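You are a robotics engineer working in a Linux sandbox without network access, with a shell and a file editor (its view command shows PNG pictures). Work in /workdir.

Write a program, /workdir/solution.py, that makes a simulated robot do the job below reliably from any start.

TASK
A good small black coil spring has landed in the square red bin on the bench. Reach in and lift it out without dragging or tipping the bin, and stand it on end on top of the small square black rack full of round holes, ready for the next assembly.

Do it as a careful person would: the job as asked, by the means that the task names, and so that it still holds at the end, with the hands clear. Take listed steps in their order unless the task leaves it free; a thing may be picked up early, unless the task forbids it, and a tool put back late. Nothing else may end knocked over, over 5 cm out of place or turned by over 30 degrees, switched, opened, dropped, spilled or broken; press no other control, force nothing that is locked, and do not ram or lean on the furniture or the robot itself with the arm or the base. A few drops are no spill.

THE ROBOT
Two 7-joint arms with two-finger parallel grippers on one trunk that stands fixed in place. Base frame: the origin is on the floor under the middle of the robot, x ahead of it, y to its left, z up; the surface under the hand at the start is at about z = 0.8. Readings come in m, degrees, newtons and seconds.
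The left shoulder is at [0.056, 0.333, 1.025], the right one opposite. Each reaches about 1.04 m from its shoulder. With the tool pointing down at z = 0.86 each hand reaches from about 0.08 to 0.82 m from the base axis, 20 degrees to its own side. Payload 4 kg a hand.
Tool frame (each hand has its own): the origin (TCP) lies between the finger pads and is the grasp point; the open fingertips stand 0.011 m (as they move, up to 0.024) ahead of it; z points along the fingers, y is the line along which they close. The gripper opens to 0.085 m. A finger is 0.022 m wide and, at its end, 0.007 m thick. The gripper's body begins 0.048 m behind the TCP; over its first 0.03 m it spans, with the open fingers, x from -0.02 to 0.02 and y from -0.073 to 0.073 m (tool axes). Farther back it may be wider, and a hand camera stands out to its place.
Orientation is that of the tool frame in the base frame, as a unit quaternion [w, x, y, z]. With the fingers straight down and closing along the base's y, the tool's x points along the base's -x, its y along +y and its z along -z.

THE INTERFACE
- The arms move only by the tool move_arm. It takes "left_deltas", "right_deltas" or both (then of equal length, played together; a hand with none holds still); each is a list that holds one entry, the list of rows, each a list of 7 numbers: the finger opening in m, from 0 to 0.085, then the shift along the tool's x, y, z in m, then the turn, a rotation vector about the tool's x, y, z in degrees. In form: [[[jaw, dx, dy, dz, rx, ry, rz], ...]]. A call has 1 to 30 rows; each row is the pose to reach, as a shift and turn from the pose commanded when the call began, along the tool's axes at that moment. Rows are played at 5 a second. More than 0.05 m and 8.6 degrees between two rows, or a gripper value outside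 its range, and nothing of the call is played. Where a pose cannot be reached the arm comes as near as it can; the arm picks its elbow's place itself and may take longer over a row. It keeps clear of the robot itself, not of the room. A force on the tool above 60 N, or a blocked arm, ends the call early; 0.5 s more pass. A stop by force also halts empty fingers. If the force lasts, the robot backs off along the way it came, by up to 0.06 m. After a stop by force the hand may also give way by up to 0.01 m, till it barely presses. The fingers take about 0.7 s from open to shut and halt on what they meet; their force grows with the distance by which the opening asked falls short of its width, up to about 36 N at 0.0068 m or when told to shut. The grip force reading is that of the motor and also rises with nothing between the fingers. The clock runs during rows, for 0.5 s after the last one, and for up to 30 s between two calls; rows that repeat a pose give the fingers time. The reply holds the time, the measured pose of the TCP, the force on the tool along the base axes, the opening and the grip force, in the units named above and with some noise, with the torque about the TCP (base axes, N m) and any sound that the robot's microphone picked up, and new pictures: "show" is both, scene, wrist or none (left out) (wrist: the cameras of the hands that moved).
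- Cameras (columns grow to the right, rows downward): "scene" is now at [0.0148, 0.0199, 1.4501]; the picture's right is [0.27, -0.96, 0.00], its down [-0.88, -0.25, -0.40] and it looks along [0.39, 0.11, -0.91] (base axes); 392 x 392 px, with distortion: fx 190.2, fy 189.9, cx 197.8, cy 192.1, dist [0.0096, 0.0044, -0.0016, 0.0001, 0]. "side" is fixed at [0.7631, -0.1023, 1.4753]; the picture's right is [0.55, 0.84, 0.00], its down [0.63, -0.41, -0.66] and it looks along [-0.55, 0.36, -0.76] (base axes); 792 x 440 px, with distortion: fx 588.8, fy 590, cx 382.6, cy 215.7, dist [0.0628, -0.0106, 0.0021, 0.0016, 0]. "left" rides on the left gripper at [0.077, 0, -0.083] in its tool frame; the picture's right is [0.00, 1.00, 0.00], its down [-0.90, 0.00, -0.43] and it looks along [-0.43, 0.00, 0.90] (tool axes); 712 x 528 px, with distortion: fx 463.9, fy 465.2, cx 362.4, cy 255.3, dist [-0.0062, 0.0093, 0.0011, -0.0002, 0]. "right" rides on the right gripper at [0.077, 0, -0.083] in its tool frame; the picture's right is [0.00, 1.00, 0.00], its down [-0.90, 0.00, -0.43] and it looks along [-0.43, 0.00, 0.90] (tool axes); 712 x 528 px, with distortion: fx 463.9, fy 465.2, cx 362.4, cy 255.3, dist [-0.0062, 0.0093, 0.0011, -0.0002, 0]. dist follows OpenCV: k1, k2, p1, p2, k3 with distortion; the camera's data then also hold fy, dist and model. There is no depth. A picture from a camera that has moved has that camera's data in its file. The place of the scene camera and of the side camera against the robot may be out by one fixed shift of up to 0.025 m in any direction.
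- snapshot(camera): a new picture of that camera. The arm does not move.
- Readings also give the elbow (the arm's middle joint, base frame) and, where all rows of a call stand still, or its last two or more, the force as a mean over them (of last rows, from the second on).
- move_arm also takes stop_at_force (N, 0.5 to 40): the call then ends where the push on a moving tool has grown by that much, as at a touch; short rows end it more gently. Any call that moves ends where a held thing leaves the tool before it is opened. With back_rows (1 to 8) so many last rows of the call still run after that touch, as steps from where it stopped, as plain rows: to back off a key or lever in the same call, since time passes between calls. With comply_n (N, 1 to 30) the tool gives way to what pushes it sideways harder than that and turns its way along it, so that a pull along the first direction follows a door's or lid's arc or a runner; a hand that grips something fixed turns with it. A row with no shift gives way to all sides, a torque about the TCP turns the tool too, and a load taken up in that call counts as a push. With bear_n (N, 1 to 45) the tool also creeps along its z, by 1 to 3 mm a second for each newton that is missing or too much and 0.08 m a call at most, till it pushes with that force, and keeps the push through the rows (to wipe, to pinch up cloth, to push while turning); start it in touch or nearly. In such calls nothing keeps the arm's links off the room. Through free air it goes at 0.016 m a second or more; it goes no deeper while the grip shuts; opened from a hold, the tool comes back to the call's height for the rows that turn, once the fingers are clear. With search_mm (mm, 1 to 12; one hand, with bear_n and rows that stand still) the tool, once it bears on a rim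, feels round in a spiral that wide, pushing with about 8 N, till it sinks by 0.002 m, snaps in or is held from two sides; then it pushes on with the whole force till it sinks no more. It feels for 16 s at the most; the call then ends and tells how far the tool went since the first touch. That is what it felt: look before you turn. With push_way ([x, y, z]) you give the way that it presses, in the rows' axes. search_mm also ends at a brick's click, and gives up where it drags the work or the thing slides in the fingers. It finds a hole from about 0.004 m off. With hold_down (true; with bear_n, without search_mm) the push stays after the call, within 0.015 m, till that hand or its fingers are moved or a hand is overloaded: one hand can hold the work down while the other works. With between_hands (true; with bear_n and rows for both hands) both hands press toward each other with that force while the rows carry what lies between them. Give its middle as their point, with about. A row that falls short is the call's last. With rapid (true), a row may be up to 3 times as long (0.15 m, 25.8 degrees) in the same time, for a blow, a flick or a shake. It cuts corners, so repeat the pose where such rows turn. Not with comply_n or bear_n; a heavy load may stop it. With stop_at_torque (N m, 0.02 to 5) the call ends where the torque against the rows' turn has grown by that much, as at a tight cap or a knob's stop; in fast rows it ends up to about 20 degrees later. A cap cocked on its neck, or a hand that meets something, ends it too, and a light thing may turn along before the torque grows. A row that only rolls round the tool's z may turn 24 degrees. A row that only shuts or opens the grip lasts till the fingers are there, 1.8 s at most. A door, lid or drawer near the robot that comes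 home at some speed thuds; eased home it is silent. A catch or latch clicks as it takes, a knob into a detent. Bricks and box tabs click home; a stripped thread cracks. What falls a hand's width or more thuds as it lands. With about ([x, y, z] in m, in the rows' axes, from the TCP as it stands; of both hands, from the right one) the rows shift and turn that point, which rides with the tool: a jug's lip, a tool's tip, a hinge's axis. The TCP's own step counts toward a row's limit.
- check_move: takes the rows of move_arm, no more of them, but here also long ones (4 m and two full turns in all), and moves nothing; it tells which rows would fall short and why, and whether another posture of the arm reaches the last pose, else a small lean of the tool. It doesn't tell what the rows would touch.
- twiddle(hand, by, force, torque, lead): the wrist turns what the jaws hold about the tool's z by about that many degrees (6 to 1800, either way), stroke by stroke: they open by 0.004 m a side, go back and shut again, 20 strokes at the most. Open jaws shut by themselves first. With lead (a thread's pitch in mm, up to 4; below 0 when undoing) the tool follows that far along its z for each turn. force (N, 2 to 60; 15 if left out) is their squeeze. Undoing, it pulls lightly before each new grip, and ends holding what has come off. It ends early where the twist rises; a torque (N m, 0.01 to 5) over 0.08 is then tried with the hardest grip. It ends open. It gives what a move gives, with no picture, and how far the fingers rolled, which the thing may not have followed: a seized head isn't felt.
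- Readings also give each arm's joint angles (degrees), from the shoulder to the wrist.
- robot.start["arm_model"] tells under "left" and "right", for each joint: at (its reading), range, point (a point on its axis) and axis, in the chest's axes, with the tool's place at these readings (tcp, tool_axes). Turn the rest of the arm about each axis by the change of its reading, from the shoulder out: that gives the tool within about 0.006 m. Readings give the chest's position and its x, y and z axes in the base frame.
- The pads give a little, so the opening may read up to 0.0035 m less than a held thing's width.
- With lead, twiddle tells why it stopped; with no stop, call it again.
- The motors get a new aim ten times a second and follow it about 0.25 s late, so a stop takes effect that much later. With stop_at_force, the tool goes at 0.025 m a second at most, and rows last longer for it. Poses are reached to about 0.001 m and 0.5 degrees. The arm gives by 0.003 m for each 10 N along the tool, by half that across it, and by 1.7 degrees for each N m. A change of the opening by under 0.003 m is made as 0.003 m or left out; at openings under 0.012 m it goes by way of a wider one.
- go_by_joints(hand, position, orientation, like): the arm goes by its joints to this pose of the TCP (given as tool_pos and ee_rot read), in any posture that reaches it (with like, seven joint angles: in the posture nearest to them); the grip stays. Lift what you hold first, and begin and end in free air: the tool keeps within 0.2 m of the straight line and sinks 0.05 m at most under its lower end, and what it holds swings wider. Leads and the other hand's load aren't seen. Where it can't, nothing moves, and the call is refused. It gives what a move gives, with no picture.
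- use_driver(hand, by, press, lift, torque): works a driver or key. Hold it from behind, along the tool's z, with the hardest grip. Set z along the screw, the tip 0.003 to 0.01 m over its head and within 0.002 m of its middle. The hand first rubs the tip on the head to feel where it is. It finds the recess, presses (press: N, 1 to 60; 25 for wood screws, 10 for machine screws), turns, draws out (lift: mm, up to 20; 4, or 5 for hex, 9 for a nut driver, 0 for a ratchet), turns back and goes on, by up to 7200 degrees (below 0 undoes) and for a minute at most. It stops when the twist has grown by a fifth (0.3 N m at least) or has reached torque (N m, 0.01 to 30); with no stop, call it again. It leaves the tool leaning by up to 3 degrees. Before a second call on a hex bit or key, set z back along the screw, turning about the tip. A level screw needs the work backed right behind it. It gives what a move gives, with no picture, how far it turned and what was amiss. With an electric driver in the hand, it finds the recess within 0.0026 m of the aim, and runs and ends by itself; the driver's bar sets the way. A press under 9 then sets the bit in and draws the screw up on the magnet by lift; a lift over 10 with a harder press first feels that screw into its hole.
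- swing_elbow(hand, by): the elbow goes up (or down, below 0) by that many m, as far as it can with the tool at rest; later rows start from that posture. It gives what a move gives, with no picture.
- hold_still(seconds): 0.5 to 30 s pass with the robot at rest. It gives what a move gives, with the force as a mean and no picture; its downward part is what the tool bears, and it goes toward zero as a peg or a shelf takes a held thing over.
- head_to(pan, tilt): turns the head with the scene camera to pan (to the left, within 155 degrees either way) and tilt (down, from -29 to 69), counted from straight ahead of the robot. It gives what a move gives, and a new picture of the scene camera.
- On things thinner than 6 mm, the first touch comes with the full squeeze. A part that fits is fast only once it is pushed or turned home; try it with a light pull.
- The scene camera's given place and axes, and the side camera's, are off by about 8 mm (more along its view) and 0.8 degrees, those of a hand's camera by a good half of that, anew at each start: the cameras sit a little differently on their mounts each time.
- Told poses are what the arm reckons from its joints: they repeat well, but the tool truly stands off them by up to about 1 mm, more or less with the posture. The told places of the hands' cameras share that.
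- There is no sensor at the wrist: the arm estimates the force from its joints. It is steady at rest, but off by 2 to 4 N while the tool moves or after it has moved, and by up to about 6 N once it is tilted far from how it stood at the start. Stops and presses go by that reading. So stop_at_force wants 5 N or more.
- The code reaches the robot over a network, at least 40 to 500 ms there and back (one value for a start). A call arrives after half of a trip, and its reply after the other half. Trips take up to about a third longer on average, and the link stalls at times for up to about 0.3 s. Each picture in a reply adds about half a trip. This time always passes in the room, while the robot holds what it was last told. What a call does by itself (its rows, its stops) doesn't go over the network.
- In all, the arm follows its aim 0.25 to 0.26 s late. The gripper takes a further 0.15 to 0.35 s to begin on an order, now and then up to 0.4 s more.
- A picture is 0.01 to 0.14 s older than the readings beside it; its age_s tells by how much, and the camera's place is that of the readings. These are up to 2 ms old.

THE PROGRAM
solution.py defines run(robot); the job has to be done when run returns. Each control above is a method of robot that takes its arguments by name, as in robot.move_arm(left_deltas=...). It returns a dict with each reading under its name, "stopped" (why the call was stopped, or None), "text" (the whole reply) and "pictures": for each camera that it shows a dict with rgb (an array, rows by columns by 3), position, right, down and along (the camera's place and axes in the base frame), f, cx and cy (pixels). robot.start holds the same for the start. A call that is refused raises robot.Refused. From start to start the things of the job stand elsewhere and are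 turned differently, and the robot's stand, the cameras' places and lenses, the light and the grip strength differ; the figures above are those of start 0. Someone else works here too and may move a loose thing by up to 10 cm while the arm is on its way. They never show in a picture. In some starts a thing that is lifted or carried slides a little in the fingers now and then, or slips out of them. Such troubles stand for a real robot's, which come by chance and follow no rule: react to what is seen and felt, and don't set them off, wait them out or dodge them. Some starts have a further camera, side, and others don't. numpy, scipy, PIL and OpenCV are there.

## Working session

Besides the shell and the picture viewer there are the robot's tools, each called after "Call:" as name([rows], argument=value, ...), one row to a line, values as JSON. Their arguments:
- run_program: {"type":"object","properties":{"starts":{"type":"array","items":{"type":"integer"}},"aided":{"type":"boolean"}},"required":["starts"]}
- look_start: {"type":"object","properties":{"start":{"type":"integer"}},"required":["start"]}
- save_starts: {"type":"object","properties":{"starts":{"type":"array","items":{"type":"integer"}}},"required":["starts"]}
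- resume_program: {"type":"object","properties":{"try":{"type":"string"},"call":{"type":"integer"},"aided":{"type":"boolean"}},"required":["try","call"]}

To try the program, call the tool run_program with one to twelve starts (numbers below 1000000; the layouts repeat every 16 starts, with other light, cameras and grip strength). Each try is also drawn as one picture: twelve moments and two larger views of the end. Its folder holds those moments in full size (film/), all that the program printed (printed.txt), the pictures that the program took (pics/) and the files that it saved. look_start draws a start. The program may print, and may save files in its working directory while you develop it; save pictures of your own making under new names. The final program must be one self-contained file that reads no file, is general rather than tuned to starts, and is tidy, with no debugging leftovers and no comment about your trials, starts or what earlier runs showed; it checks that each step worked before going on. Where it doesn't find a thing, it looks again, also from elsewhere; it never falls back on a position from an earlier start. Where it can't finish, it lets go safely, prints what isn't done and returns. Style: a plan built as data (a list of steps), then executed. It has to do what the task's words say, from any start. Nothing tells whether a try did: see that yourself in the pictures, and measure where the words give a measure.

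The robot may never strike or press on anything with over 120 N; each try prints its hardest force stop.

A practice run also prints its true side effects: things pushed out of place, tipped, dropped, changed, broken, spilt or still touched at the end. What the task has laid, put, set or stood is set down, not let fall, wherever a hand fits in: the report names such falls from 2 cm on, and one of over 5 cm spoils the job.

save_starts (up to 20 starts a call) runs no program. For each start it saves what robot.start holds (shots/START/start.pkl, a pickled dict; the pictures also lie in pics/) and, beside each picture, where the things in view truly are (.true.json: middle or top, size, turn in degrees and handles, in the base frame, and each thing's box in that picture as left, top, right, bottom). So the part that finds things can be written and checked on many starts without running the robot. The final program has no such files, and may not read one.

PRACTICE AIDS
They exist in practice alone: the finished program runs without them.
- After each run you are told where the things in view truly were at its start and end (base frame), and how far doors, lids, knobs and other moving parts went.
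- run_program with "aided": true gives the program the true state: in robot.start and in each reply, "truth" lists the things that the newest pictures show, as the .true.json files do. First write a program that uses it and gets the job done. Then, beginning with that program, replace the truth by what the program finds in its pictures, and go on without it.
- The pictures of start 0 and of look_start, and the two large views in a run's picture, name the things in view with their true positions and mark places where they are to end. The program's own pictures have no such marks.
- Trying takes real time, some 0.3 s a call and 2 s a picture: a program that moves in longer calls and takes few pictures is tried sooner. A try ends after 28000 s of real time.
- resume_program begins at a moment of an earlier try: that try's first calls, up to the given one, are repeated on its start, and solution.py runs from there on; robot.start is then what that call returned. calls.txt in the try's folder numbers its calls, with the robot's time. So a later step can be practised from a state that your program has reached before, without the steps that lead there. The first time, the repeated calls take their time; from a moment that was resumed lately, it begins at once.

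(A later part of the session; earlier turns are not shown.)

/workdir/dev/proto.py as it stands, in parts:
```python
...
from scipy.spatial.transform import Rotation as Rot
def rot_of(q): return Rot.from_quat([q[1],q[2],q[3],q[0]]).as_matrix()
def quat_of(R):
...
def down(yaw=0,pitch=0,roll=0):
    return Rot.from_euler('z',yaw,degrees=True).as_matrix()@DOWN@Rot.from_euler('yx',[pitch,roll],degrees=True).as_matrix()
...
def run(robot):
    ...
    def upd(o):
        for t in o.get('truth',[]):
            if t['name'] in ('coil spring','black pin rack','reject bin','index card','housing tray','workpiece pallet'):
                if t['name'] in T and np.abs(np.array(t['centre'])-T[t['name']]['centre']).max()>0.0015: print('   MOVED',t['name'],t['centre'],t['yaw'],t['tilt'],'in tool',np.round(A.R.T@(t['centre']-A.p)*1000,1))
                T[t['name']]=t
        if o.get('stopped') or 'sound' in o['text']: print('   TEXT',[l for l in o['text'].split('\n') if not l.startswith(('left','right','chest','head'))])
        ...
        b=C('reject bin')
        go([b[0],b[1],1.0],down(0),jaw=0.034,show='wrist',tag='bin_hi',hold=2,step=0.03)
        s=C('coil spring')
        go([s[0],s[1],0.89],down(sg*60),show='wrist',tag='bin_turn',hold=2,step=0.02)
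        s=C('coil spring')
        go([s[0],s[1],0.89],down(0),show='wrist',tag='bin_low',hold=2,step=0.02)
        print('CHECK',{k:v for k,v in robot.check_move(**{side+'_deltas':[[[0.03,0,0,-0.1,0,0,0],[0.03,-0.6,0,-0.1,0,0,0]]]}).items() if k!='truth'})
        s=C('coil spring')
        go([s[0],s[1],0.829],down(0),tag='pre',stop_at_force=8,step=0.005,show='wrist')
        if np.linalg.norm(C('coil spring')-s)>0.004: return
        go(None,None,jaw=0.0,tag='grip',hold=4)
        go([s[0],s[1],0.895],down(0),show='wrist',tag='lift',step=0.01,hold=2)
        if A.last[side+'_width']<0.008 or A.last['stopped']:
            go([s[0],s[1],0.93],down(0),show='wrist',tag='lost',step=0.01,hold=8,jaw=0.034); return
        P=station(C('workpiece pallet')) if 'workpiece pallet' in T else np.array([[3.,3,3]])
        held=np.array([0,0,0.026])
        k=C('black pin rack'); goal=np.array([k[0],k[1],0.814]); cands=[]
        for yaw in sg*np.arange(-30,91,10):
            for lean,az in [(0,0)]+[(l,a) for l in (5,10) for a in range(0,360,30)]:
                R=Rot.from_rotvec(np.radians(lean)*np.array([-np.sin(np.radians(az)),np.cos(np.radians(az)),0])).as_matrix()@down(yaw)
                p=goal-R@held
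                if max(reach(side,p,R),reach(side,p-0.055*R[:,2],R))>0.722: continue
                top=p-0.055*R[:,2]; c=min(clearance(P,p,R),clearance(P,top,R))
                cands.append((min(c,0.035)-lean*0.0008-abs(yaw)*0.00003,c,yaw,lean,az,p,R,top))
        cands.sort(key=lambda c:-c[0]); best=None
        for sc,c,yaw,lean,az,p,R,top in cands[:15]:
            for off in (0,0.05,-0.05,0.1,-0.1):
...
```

Call:
run_program(starts=[8,12,18], aided=true)

```text
start 8: the program ran to its end; ended at 57 s after 23 calls; force stops 0; side effects: none; picture: runs/004_start8/film.png
truly, at the start (base frame, m): coil spring middle [0.447, 0.0, 0.808], turned -90.0 degrees; black pin rack middle [0.719, 0.016, 0.807], turned 158.0 degrees; reject bin middle [0.447, 0.0, 0.825], turned -90.0 degrees; cylinder housing middle [0.602, 0.275, 0.814], turned -90.0 degrees; workpiece pallet middle [0.632, -0.26, 0.823], turned -90.0 degrees; housing tray middle [0.602, 0.315, 0.814], turned -90.0 degrees; index card middle [0.582, 0.06, 0.801], turned -90.0 degrees; cylinder housing middle [0.602, 0.355, 0.814], turned -90.0 degrees; housing cap middle [0.587, 0.425, 0.825], turned -90.0 degrees; assembled cylinder middle [0.587, 0.425, 0.811], turned -90.0 degrees; roller bearing middle [0.732, 0.275, 0.813], turned -90.0 degrees; housing cap middle [0.592, 0.5, 0.825], turned -90.0 degrees; bearing tray middle [0.732, 0.315, 0.814], turned -90.0 degrees; roller bearing middle [0.732, 0.355, 0.813], turned -90.0 degrees; assembled cylinder middle [0.592, 0.5, 0.811], turned -90.0 degrees
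truly, at the end (base frame, m): coil spring middle [0.719, 0.016, 0.819], turned -50.0 degrees; black pin rack middle [0.719, 0.016, 0.807], turned 158.0 degrees; reject bin middle [0.447, 0.0, 0.825], turned -90.0 degrees; index card middle [0.582, 0.06, 0.801], turned -90.0 degrees; clear spring tube middle [0.877, -0.041, 0.94], turned -90.0 degrees; cylinder housing middle [0.798, -0.194, 0.825], turned -90.0 degrees; roller bearing middle [0.732, 0.275, 0.813], turned -90.0 degrees; magazine pusher middle [0.847, -0.197, 0.825], slid to -0.0 (shut 0.0, open 0.052); cylinder housing middle [0.602, 0.275, 0.814], turned -90.0 degrees; bearing tray middle [0.732, 0.315, 0.814], turned -90.0 degrees; workpiece pallet middle [0.632, -0.26, 0.823], turned -90.0 degrees; short air hose middle [0.973, 0.192, 0.852]; housing tray middle [0.602, 0.315, 0.814], turned -90.0 degrees; roller bearing middle [0.732, 0.355, 0.813], turned -90.0 degrees; long air hose middle [1.016, 0.201, 0.852]; cylinder housing middle [0.602, 0.355, 0.814], turned -90.0 degrees
truly, parts that move: magazine pusher slides from 0 (shut) to 52 (open) mm: -0 at the start, -0 to -0 on the way, -0 at the end; left cupboard door turns from 0 (shut) to 110 (open) degrees: 0 at the start, 0 to 0 on the way, 0 at the end
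8.4 err [-0.2 -0.1  0.3] ang 0.28 w 0.0336 gf 0.1 F [-1.9, 0.5, 2.2] None [27.4, 42.7, -21.6, 90.1, 18.8, 51.1, 124.3]
   MOVED workpiece pallet [0.48, 0.17, 0.435] -90.0 0 in tool [-33.7 168.6 394.9]
grip left t 30.8 err [0.1 0.  0.3] ang 0.0 w 0.0144 gf 28.1 F [-1.7, 0.5, 2.5] None [27.4, 42.7, -21.6, 90.1, 18.8, 51.1, 124.3]
   MOVED workpiece pallet [0.632, -0.26, 0.823] -90.0 0 in tool [-185.6 -259.6    5.2]
   MOVED workpiece pallet [0.48, 0.17, 0.435] -90.0 0 in tool [-33.6 168.6 395.2]
lift left t 33.4 err [0.1 0.2 0.1] ang 0.38 w 0.0144 gf 27.6 F [-0.6, -0.4, -1.4] None [26.5, 37.1, -22.4, 86.3, 15.1, 59.5, 127.5]
   MOVED coil spring [0.447, 0.0, 0.873] -90.0 1 in tool [ 0.1 -0.1 22.1]
   MOVED workpiece pallet [0.632, -0.26, 0.823] -90.0 0 in tool [-185.6 -259.4   73.3]
PLAN [9.0e-03 2.0e-02 2.2e-02 4.0e+01 1.0e+01 1.2e+02 5.0e-02]
via left t 38.5 err [-0.5  1.1  0.1] ang 0.17 w 0.0144 gf 27.5 F [-0.8, 0.8, 1.1] None [13.9, 44.3, -15.5, 71.4, 6.0, 57.1, 112.7]
   MOVED coil spring [0.621, 0.066, 0.873] -50.0 10 in tool [-0.1 -0.4 21.7]
top left t 43.8 err [0.4 0.3 0.2] ang 0.17 w 0.0144 gf 27.8 F [-1.4, 0.3, 0.4] None [18.2, 60.4, -14.3, 37.2, 7.0, 74.9, 114.2]
   MOVED coil spring [0.714, 0.025, 0.873] -50.0 10 in tool [ 0.4 -0.  21.3]
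near left t 47.0 err [-0.   0.6  0.1] ang 0.17 w 0.0144 gf 28.4 F [-0.6, 0.1, 3.0] None [18.4, 63.4, -14.2, 39.2, 7.3, 69.9, 113.9]
   MOVED coil spring [0.718, 0.019, 0.826] -50.0 10 in tool [-0.4  0.4 21.9]
touch left t 51.1 err [-0.5  0.3  5.5] ang 0.17 w 0.0144 gf 27.9 F [-2.2, 0.1, 2.7] stopped in row 17 (left hand): the force on the tool changed by as much as was asked; the commanded pose now lies on the row's line, as far along as the tool got [18.5, 63.9, -14.2, 39.3, 7.4, 69.3, 113.8]
   MOVED coil spring [0.718, 0.017, 0.82] -50.0 10 in tool [ 0.1  0.1 21.4]
   TEXT ['time_s: 51.1', "stopped in row 17 (left hand): the force on the tool changed by as much as was asked; the commanded pose now lies on the row's line, as far along as the tool got"]
ease left t 52.4 err [ 0.  -0.1  0.3] ang 0.24 w 0.0144 gf 27.7 F [-0.8, -0.2, 0.7] None [18.6, 64.2, -14.3, 38.5, 7.4, 70.1, 114.2]
open left t 54.5 err [0.  0.  0.2] ang 0.0 w 0.0304 gf 0.0 F [-0.8, -0.1, 0.8] None [18.6, 64.2, -14.3, 38.5, 7.4, 70.1, 114.2]
   MOVED coil spring [0.719, 0.016, 0.819] -50.0 0 in tool [-0.2 -0.9 24.1]
up left t 56.8 err [ 0.1  0.5 -0.4] ang 0.24 w 0.0304 gf 0.1 F [-1.5, 0.6, -0.5] None [18.0, 60.7, -14.7, 36.8, 7.2, 75.3, 114.4]

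start 12: the program ran to its end; ended at 63 s after 23 calls; force stops 0; side effects: none; picture: runs/004_start12/film.png
truly, at the start (base frame, m): coil spring middle [0.319, -0.05, 0.808], turned -90.0 degrees; black pin rack middle [0.702, -0.051, 0.807], turned 11.0 degrees; reject bin middle [0.319, -0.05, 0.825], turned -90.0 degrees; index card middle [0.454, 0.01, 0.801], turned -90.0 degrees; cylinder housing middle [0.474, 0.225, 0.814], turned -90.0 degrees; workpiece pallet middle [0.532, -0.31, 0.823], turned -90.0 degrees; housing tray middle [0.474, 0.265, 0.814], turned -90.0 degrees; roller bearing middle [0.604, 0.225, 0.813], turned -90.0 degrees; cylinder housing middle [0.474, 0.305, 0.814], turned -90.0 degrees; bearing tray middle [0.604, 0.265, 0.814], turned -90.0 degrees; roller bearing middle [0.604, 0.305, 0.813], turned -90.0 degrees; housing cap middle [0.459, 0.375, 0.825], turned -90.0 degrees; cylinder housing middle [0.698, -0.244, 0.825], turned -90.0 degrees; assembled cylinder middle [0.459, 0.375, 0.811], turned -90.0 degrees; clear spring tube middle [0.777, -0.091, 0.94], turned -90.0 degrees; magazine pusher middle [0.747, -0.247, 0.825], slid to -0.0 (shut 0.0, open 0.052)
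truly, at the end (base frame, m): coil spring middle [0.701, -0.043, 0.819], turned -69.0 degrees; black pin rack middle [0.702, -0.043, 0.807], turned 11.0 degrees; reject bin middle [0.319, -0.05, 0.825], turned -90.0 degrees; clear spring tube middle [0.777, -0.091, 0.94], turned -90.0 degrees; cylinder housing middle [0.698, -0.244, 0.825], turned -90.0 degrees; magazine pusher middle [0.747, -0.247, 0.825], slid to -0.0 (shut 0.0, open 0.052); short air hose middle [0.873, 0.142, 0.852]; index card middle [0.454, 0.01, 0.801], turned -90.0 degrees; roller bearing middle [0.604, 0.225, 0.813], turned -90.0 degrees; long air hose middle [0.916, 0.151, 0.852]; housing cap middle [0.459, 0.375, 0.825], turned -90.0 degrees; workpiece pallet middle [0.532, -0.31, 0.823], turned -90.0 degrees; duct cover middle [0.967, 0.138, 0.841], turned -90.0 degrees; bearing tray middle [0.604, 0.265, 0.814], turned -90.0 degrees; housing cap middle [0.464, 0.45, 0.825], turned -90.0 degrees; assembled cylinder middle [0.459, 0.375, 0.811], turned -90.0 degrees
truly, parts that move: magazine pusher slides from 0 (shut) to 52 (open) mm: -0 at the start, -0 to -0 on the way, -0 at the end
1.0, 31.1, -51.3, 110.9, 30.4, 52.6, 42.6]
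bin_low right t 27.1 err [ 0.4 -0.1 -0.4] ang 0.49 w 0.0339 gf 0.1 F [-0.4, -0.5, 0.0] None [2.9, 39.5, -67.5, 111.0, 42.8, 59.4, 90.3]
CHECK {'stopped': None, 'text': 'right hand would fall short: row 2 (row 2: joint 4 at its end (1 is at the shoulder); short by 0.235 m and 0.0 degrees; no clear posture reaches the last pose from here)', 'right hand would fall short': 'row 2 (row 2: joint 4 at its end (1 is at the shoulder); short by 0.235 m and 0.0 degrees; no clear posture reaches the last pose from here)', 'pictures': {}}
pre right t 30.8 err [ 0.2 -0.2  0.2] ang 0.38 w 0.0339 gf 0.1 F [0.5, -1.3, 1.5] None [8.3, 44.4, -59.8, 114.8, 50.4, 52.1, 84.0]
grip right t 33.0 err [0.  0.1 0. ] ang 0.0 w 0.0144 gf 27.9 F [0.5, -1.3, 1.5] None [8.3, 44.4, -59.8, 114.8, 50.4, 52.1, 84.0]
lift right t 35.4 err [-0.3 -0.3  0.4] ang 0.41 w 0.0144 gf 28.2 F [1.4, -0.9, 0.6] None [3.4, 38.6, -67.3, 110.3, 41.8, 60.5, 90.9]
   MOVED coil spring [0.318, -0.05, 0.874] -90.0 0 in tool [ 0.8  0.4 21.4]
PLAN [1.8e-02 3.2e-02 2.8e-02 0.0e+00 1.0e+01 1.2e+02 1.0e-01]
via right t 41.4 err [-0.6  0.5 -0.2] ang 0.42 w 0.0141 gf 28.1 F [-1.0, 0.3, 0.7] None [25.4, 62.1, -52.9, 49.4, 53.3, 89.4, 116.9]
   MOVED coil spring [0.564, 0.055, 0.874] -78.0 9 in tool [ 0.5  0.2 20.3]
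top right t 49.2 err [ 0.   0.3 -0.7] ang 0.38 w 0.0141 gf 27.6 F [-1.7, 0.9, 1.7] None [21.4, 70.0, -48.8, 23.8, 54.9, 95.4, 141.9]
   MOVED coil spring [0.697, -0.041, 0.873] -78.0 10 in tool [-0.3  0.6 20.3]
near right t 52.4 err [0.7 0.1 0.4] ang 0.33 w 0.0141 gf 28.0 F [-1.0, 1.1, 1.4] None [18.2, 71.8, -50.6, 31.0, 57.0, 89.4, 137.9]
   MOVED coil spring [0.701, -0.048, 0.828] -78.0 10 in tool [ 0.5  0.8 20. ]
touch right t 57.0 err [-0.4  0.9  4.3] ang 0.33 w 0.0135 gf 27.8 F [-0.8, 0.2, 6.0] None [18.1, 72.1, -50.2, 31.8, 57.1, 88.7, 137.4]
   MOVED coil spring [0.701, -0.049, 0.82] -70.0 10 in tool [ 0.1  0.3 20.2]
ease right t 58.2 err [ 0.1 -0.2 -1. ] ang 0.45 w 0.0135 gf 27.4 F [-0.7, 1.1, 4.2] None [17.9, 72.1, -50.4, 31.8, 56.9, 88.6, 138.0]
open right t 60.7 err [-0.1  0.   0.4] ang 0.0 w 0.0297 gf 0.1 F [-1.4, 0.2, 1.4] None [17.9, 72.1, -50.4, 31.8, 56.8, 88.6, 138.0]
   MOVED coil spring [0.701, -0.043, 0.819] -69.0 0 in tool [ 0.1  6.5 20.6]
   MOVED black pin rack [0.702, -0.043, 0.807] 11.0 0 in tool [ 0.1  8.2 32.6]
up right t 63.0 err [ 0.  -0.9 -3.2] ang 0.22 w 0.0297 gf 0.0 F [0.5, 0.3, 0.9] None [21.0, 70.1, -49.6, 24.5, 55.7, 95.1, 141.1]

start 18: the program ran to its end; ended at 66 s after 24 calls; force stops 0; side effects: none; picture: runs/004_start18/film.png
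truly, at the start (base frame, m): coil spring middle [0.308, -0.05, 0.808], turned -90.0 degrees; black pin rack middle [0.475, -0.11, 0.807], turned 49.0 degrees; reject bin middle [0.308, -0.05, 0.825], turned -90.0 degrees; workpiece pallet middle [0.532, -0.31, 0.823], turned -90.0 degrees; cylinder housing middle [0.463, 0.225, 0.814], turned -90.0 degrees; index card middle [0.443, 0.01, 0.801], turned -90.0 degrees; housing tray middle [0.463, 0.265, 0.814], turned -90.0 degrees; roller bearing middle [0.593, 0.225, 0.813], turned -90.0 degrees; cylinder housing middle [0.463, 0.305, 0.814], turned -90.0 degrees; bearing tray middle [0.593, 0.265, 0.814], turned -90.0 degrees; roller bearing middle [0.593, 0.305, 0.813], turned -90.0 degrees; housing cap middle [0.448, 0.375, 0.825], turned -90.0 degrees; assembled cylinder middle [0.448, 0.375, 0.811], turned -90.0 degrees; cylinder housing middle [0.698, -0.244, 0.825], turned -90.0 degrees; magazine pusher middle [0.747, -0.247, 0.825], slid to -0.0 (shut 0.0, open 0.052); clear spring tube middle [0.777, -0.091, 0.94], turned -90.0 degrees
truly, at the end (base frame, m): coil spring middle [0.476, -0.11, 0.819], turned -90.0 degrees; black pin rack middle [0.475, -0.11, 0.807], turned 49.0 degrees; reject bin middle [0.308, -0.05, 0.825], turned -90.0 degrees; index card middle [0.443, 0.01, 0.801], turned -90.0 degrees; workpiece pallet middle [0.532, -0.31, 0.823], turned -90.0 degrees; cylinder housing middle [0.698, -0.244, 0.825], turned -90.0 degrees; clear spring tube middle [0.777, -0.091, 0.94], turned -90.0 degrees; magazine pusher middle [0.747, -0.247, 0.825], slid to -0.0 (shut 0.0, open 0.052); housing cap middle [0.448, 0.375, 0.825], turned -90.0 degrees; housing cap middle [0.453, 0.45,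 0.825], turned -90.0 degrees; assembled cylinder middle [0.448, 0.375, 0.811], turned -90.0 degrees; cylinder housing middle [0.463, 0.305, 0.814], turned -90.0 degrees; cylinder housing middle [0.463, 0.225, 0.814], turned -90.0 degrees; assembled cylinder middle [0.453, 0.45, 0.811], turned -90.0 degrees; housing tray middle [0.463, 0.265, 0.814], turned -90.0 degrees; roller bearing middle [0.593, 0.225, 0.813], turned -90.0 degrees
truly, parts that move: magazine pusher slides from 0 (shut) to 52 (open) mm: -0 at the start, -0 to -0 on the way, -0 at the end
.9]
CHECK {'stopped': None, 'text': 'right hand would fall short: row 2 (row 2: joint 4 at its end (1 is at the shoulder); short by 0.224 m and 0.0 degrees; no clear posture reaches the last pose from here)', 'right hand would fall short': 'row 2 (row 2: joint 4 at its end (1 is at the shoulder); short by 0.224 m and 0.0 degrees; no clear posture reaches the last pose from here)', 'pictures': {}}
pre right t 41.4 err [-0.5 -0.5  0.1] ang 0.41 w 0.034 gf 0.0 F [0.3, 0.6, -0.1] None [8.0, 44.9, -61.8, 116.1, 51.4, 52.4, 81.6]
grip right t 43.6 err [0.1 0.  0.2] ang 0.0 w 0.0144 gf 42.9 F [0.4, 0.5, 0.0] None [8.0, 44.9, -61.8, 116.1, 51.4, 52.4, 81.6]
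lift right t 46.0 err [-0.3  0.1  0.2] ang 0.26 w 0.0144 gf 43.4 F [0.4, -0.4, -0.9] None [3.3, 38.9, -69.4, 111.6, 42.8, 60.6, 88.2]
   MOVED coil spring [0.309, -0.05, 0.874] -90.0 1 in tool [-1.2 -0.1 21.2]
PLAN [0.035 0.059 0.066 0.    0.    0.    0.   ]
via right t 50.4 err [ 0.1 -0.1 -0.2] ang 0.26 w 0.0144 gf 42.5 F [0.5, 0.8, 0.5] None [-6.0, 44.7, -67.3, 101.4, 45.5, 66.1, 104.1]
   MOVED coil spring [0.417, -0.089, 0.874] -90.0 1 in tool [-0.4  0.1 20.9]
top right t 53.9 err [-0.2  0.4 -0.7] ang 0.28 w 0.0144 gf 42.7 F [0.0, -0.3, 0.0] None [-8.8, 49.0, -66.6, 93.4, 47.1, 70.3, 112.3]
   MOVED coil spring [0.476, -0.11, 0.873] -90.0 0 in tool [-1.3 -0.4 21.3]
near right t 56.9 err [-0.1  0.1  0.4] ang 0.28 w 0.0144 gf 42.9 F [0.0, -0.3, 0.9] None [-7.5, 52.2, -63.0, 96.6, 50.9, 64.8, 109.6]
   MOVED coil spring [0.476, -0.11, 0.827] -90.0 0 in tool [-1.2 -0.1 21.4]
touch right t 60.7 err [ 0.1 -0.1  4. ] ang 0.28 w 0.0144 gf 42.6 F [0.8, -0.8, 2.0] stopped in row 16 (right hand): the force on the tool changed by as much as was asked; the commanded pose now lies on the row's line, as far along as the tool got [-7.2, 52.6, -62.2, 97.2, 51.7, 63.6, 108.6]
   MOVED coil spring [0.476, -0.11, 0.819] -90.0 0 in tool [-0.9  0.1 21. ]
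   TEXT ['time_s: 60.7', "stopped in row 16 (right hand): the force on the tool changed by as much as was asked; the commanded pose now lies on the row's line, as far along as the tool got"]
ease right t 61.9 err [ 0.2 -0.1  0.2] ang 0.28 w 0.0144 gf 42.8 F [0.9, -0.6, 1.2] None [-7.2, 52.5, -62.2, 97.2, 51.7, 63.7, 108.6]
open right t 63.9 err [-0.1  0.   0. ] ang 0.57 w 0.03 gf 0.1 F [0.6, -0.9, 1.4] None [-7.2, 52.5, -62.3, 97.2, 51.7, 63.8, 109.1]
up right t 66.1 err [-0.3 -0.1  0. ] ang 0.32 w 0.03 gf 0.1 F [0.0, 0.1, -0.3] None [-8.6, 48.2, -65.8, 93.8, 46.7, 69.5, 112.2]
```

```bash
cd /workdir; python3 - <<'E'
s=open('dev/proto.py').read()
s=s.replace("def rot_of(q)","import builtins\ndef print(*a):\n    with open('trace.txt','a') as f: builtins.print(*a,file=f)\ndef rot_of(q)",1)
s=s.replace("if t['name'] in ('coil","if t['centre'][2]<0.6 and t['name']=='workpiece pallet': continue\n            if t['name'] in ('coil")
s=s.replace("[(l,a) for l in (5,10) for a in range(0,360,30)]","[(l,180+yaw+a) for l in (5,10) for a in (-20,0,20)]")
s=s.replace("0.829],down(0),tag='pre'","0.8305],down(0),tag='pre'")
s='\n'.join(l for l in s.split('\n') if 'CHECK' not in l)
open('dev/proto.py','w').write(s); open('solution.py','w').write(s)
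E
head -14 runs/004_start18/printed.txt | cut -c1-200
```

```text
 left t 4.1 err [-0.1  0.4  0.1] ang 0.23 w 0.0853 gf 0.0 F [0.3, -0.4, -0.9] None [-89.2, 10.0, -94.6, 91.1, 9.9, 89.9, 174.5]
 right t 5.3 err [-0.1 -0.1  0.5] ang 0.0 w 0.0853 gf 0.1 F [0.6, -0.4, 0.0] None [35.8, 15.9, 60.6, 79.5, -13.8, 92.4, -156.8]
joints [ 0.3803 -0.1201  1.1302] [-17.7, 33.2, -92.2, 79.2, 33.7, 100.1, 111.7] 19.6
survey0 right t 21.4 err [-0.4 -0.2  0.6] ang 0.3 w 0.0853 gf 0.1 F [1.3, 0.4, -0.8] None [-38.5, 38.9, -115.6, 103.2, 43.1, 88.8, 127.2]
survey1 right t 22.8 err [-0.  -0.  -0.3] ang 0.39 w 0.0853 gf 0.1 F [0.1, -0.8, -1.5] None [-30.0, 33.6, -104.3, 98.7, 39.8, 87.0, 116.9]
survey2 right t 24.3 err [ 0.  -0.1 -0.6] ang 0.39 w 0.0853 gf 0.0 F [0.9, -1.0, -0.9] None [-21.3, 29.9, -94.0, 94.8, 36.7, 85.8, 105.2]
survey3 right t 25.7 err [0.4 0.2 0.4] ang 0.18 w 0.0853 gf 0.0 F [-0.1, -0.1, 0.3] None [-12.6, 27.2, -85.6, 91.7, 35.2, 86.0, 93.9]
survey4 right t 27.2 err [-0.7  0.1  0.3] ang 0.31 w 0.0853 gf 0.1 F [-0.1, 0.4, -0.7] None [-0.1, 26.2, -75.9, 87.4, 34.9, 88.2, 79.1]
survey5 right t 28.8 err [ 0.7  0.  -1.1] ang 0.32 w 0.0853 gf 0.0 F [0.4, -0.6, 0.6] None [-11.2, 35.7, -81.2, 79.6, 33.3, 93.6, 102.2]
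survey6 right t 30.7 err [-0.3 -0.4  1.6] ang 0.21 w 0.0853 gf 0.0 F [0.8, 1.4, -0.7] None [-37.2, 22.6, -112.0, 108.1, 37.3, 77.8, 101.7]
bin_hi right t 32.5 err [-0.3  0.1 -0.8] ang 0.0 w 0.034 gf 0.1 F [0.6, 0.4, 0.4] None [-3.4, 32.0, -79.1, 100.5, 32.5, 75.3, 97.0]
bin_turn right t 35.2 err [0.  0.  0.7] ang 0.26 w 0.034 gf 0.0 F [1.0, 0.7, -0.7] None [10.4, 31.0, -53.4, 112.1, 31.1, 52.7, 40.4]
bin_low right t 37.8 err [ 0.2  0.5 -0.6] ang 0.41 w 0.034 gf 0.0 F [0.3, 0.0, -0.2] None [3.6, 39.0, -68.3, 112.3, 43.3, 59.1, 87.9]
CHECK {'stopped': None, 'text': 'right hand would fall short: row 2 (row 2: joint 4 at its end (1 is at the shoulder); short by 0.224 m and 0.0 degrees; no clear posture reaches the last pose from her
```

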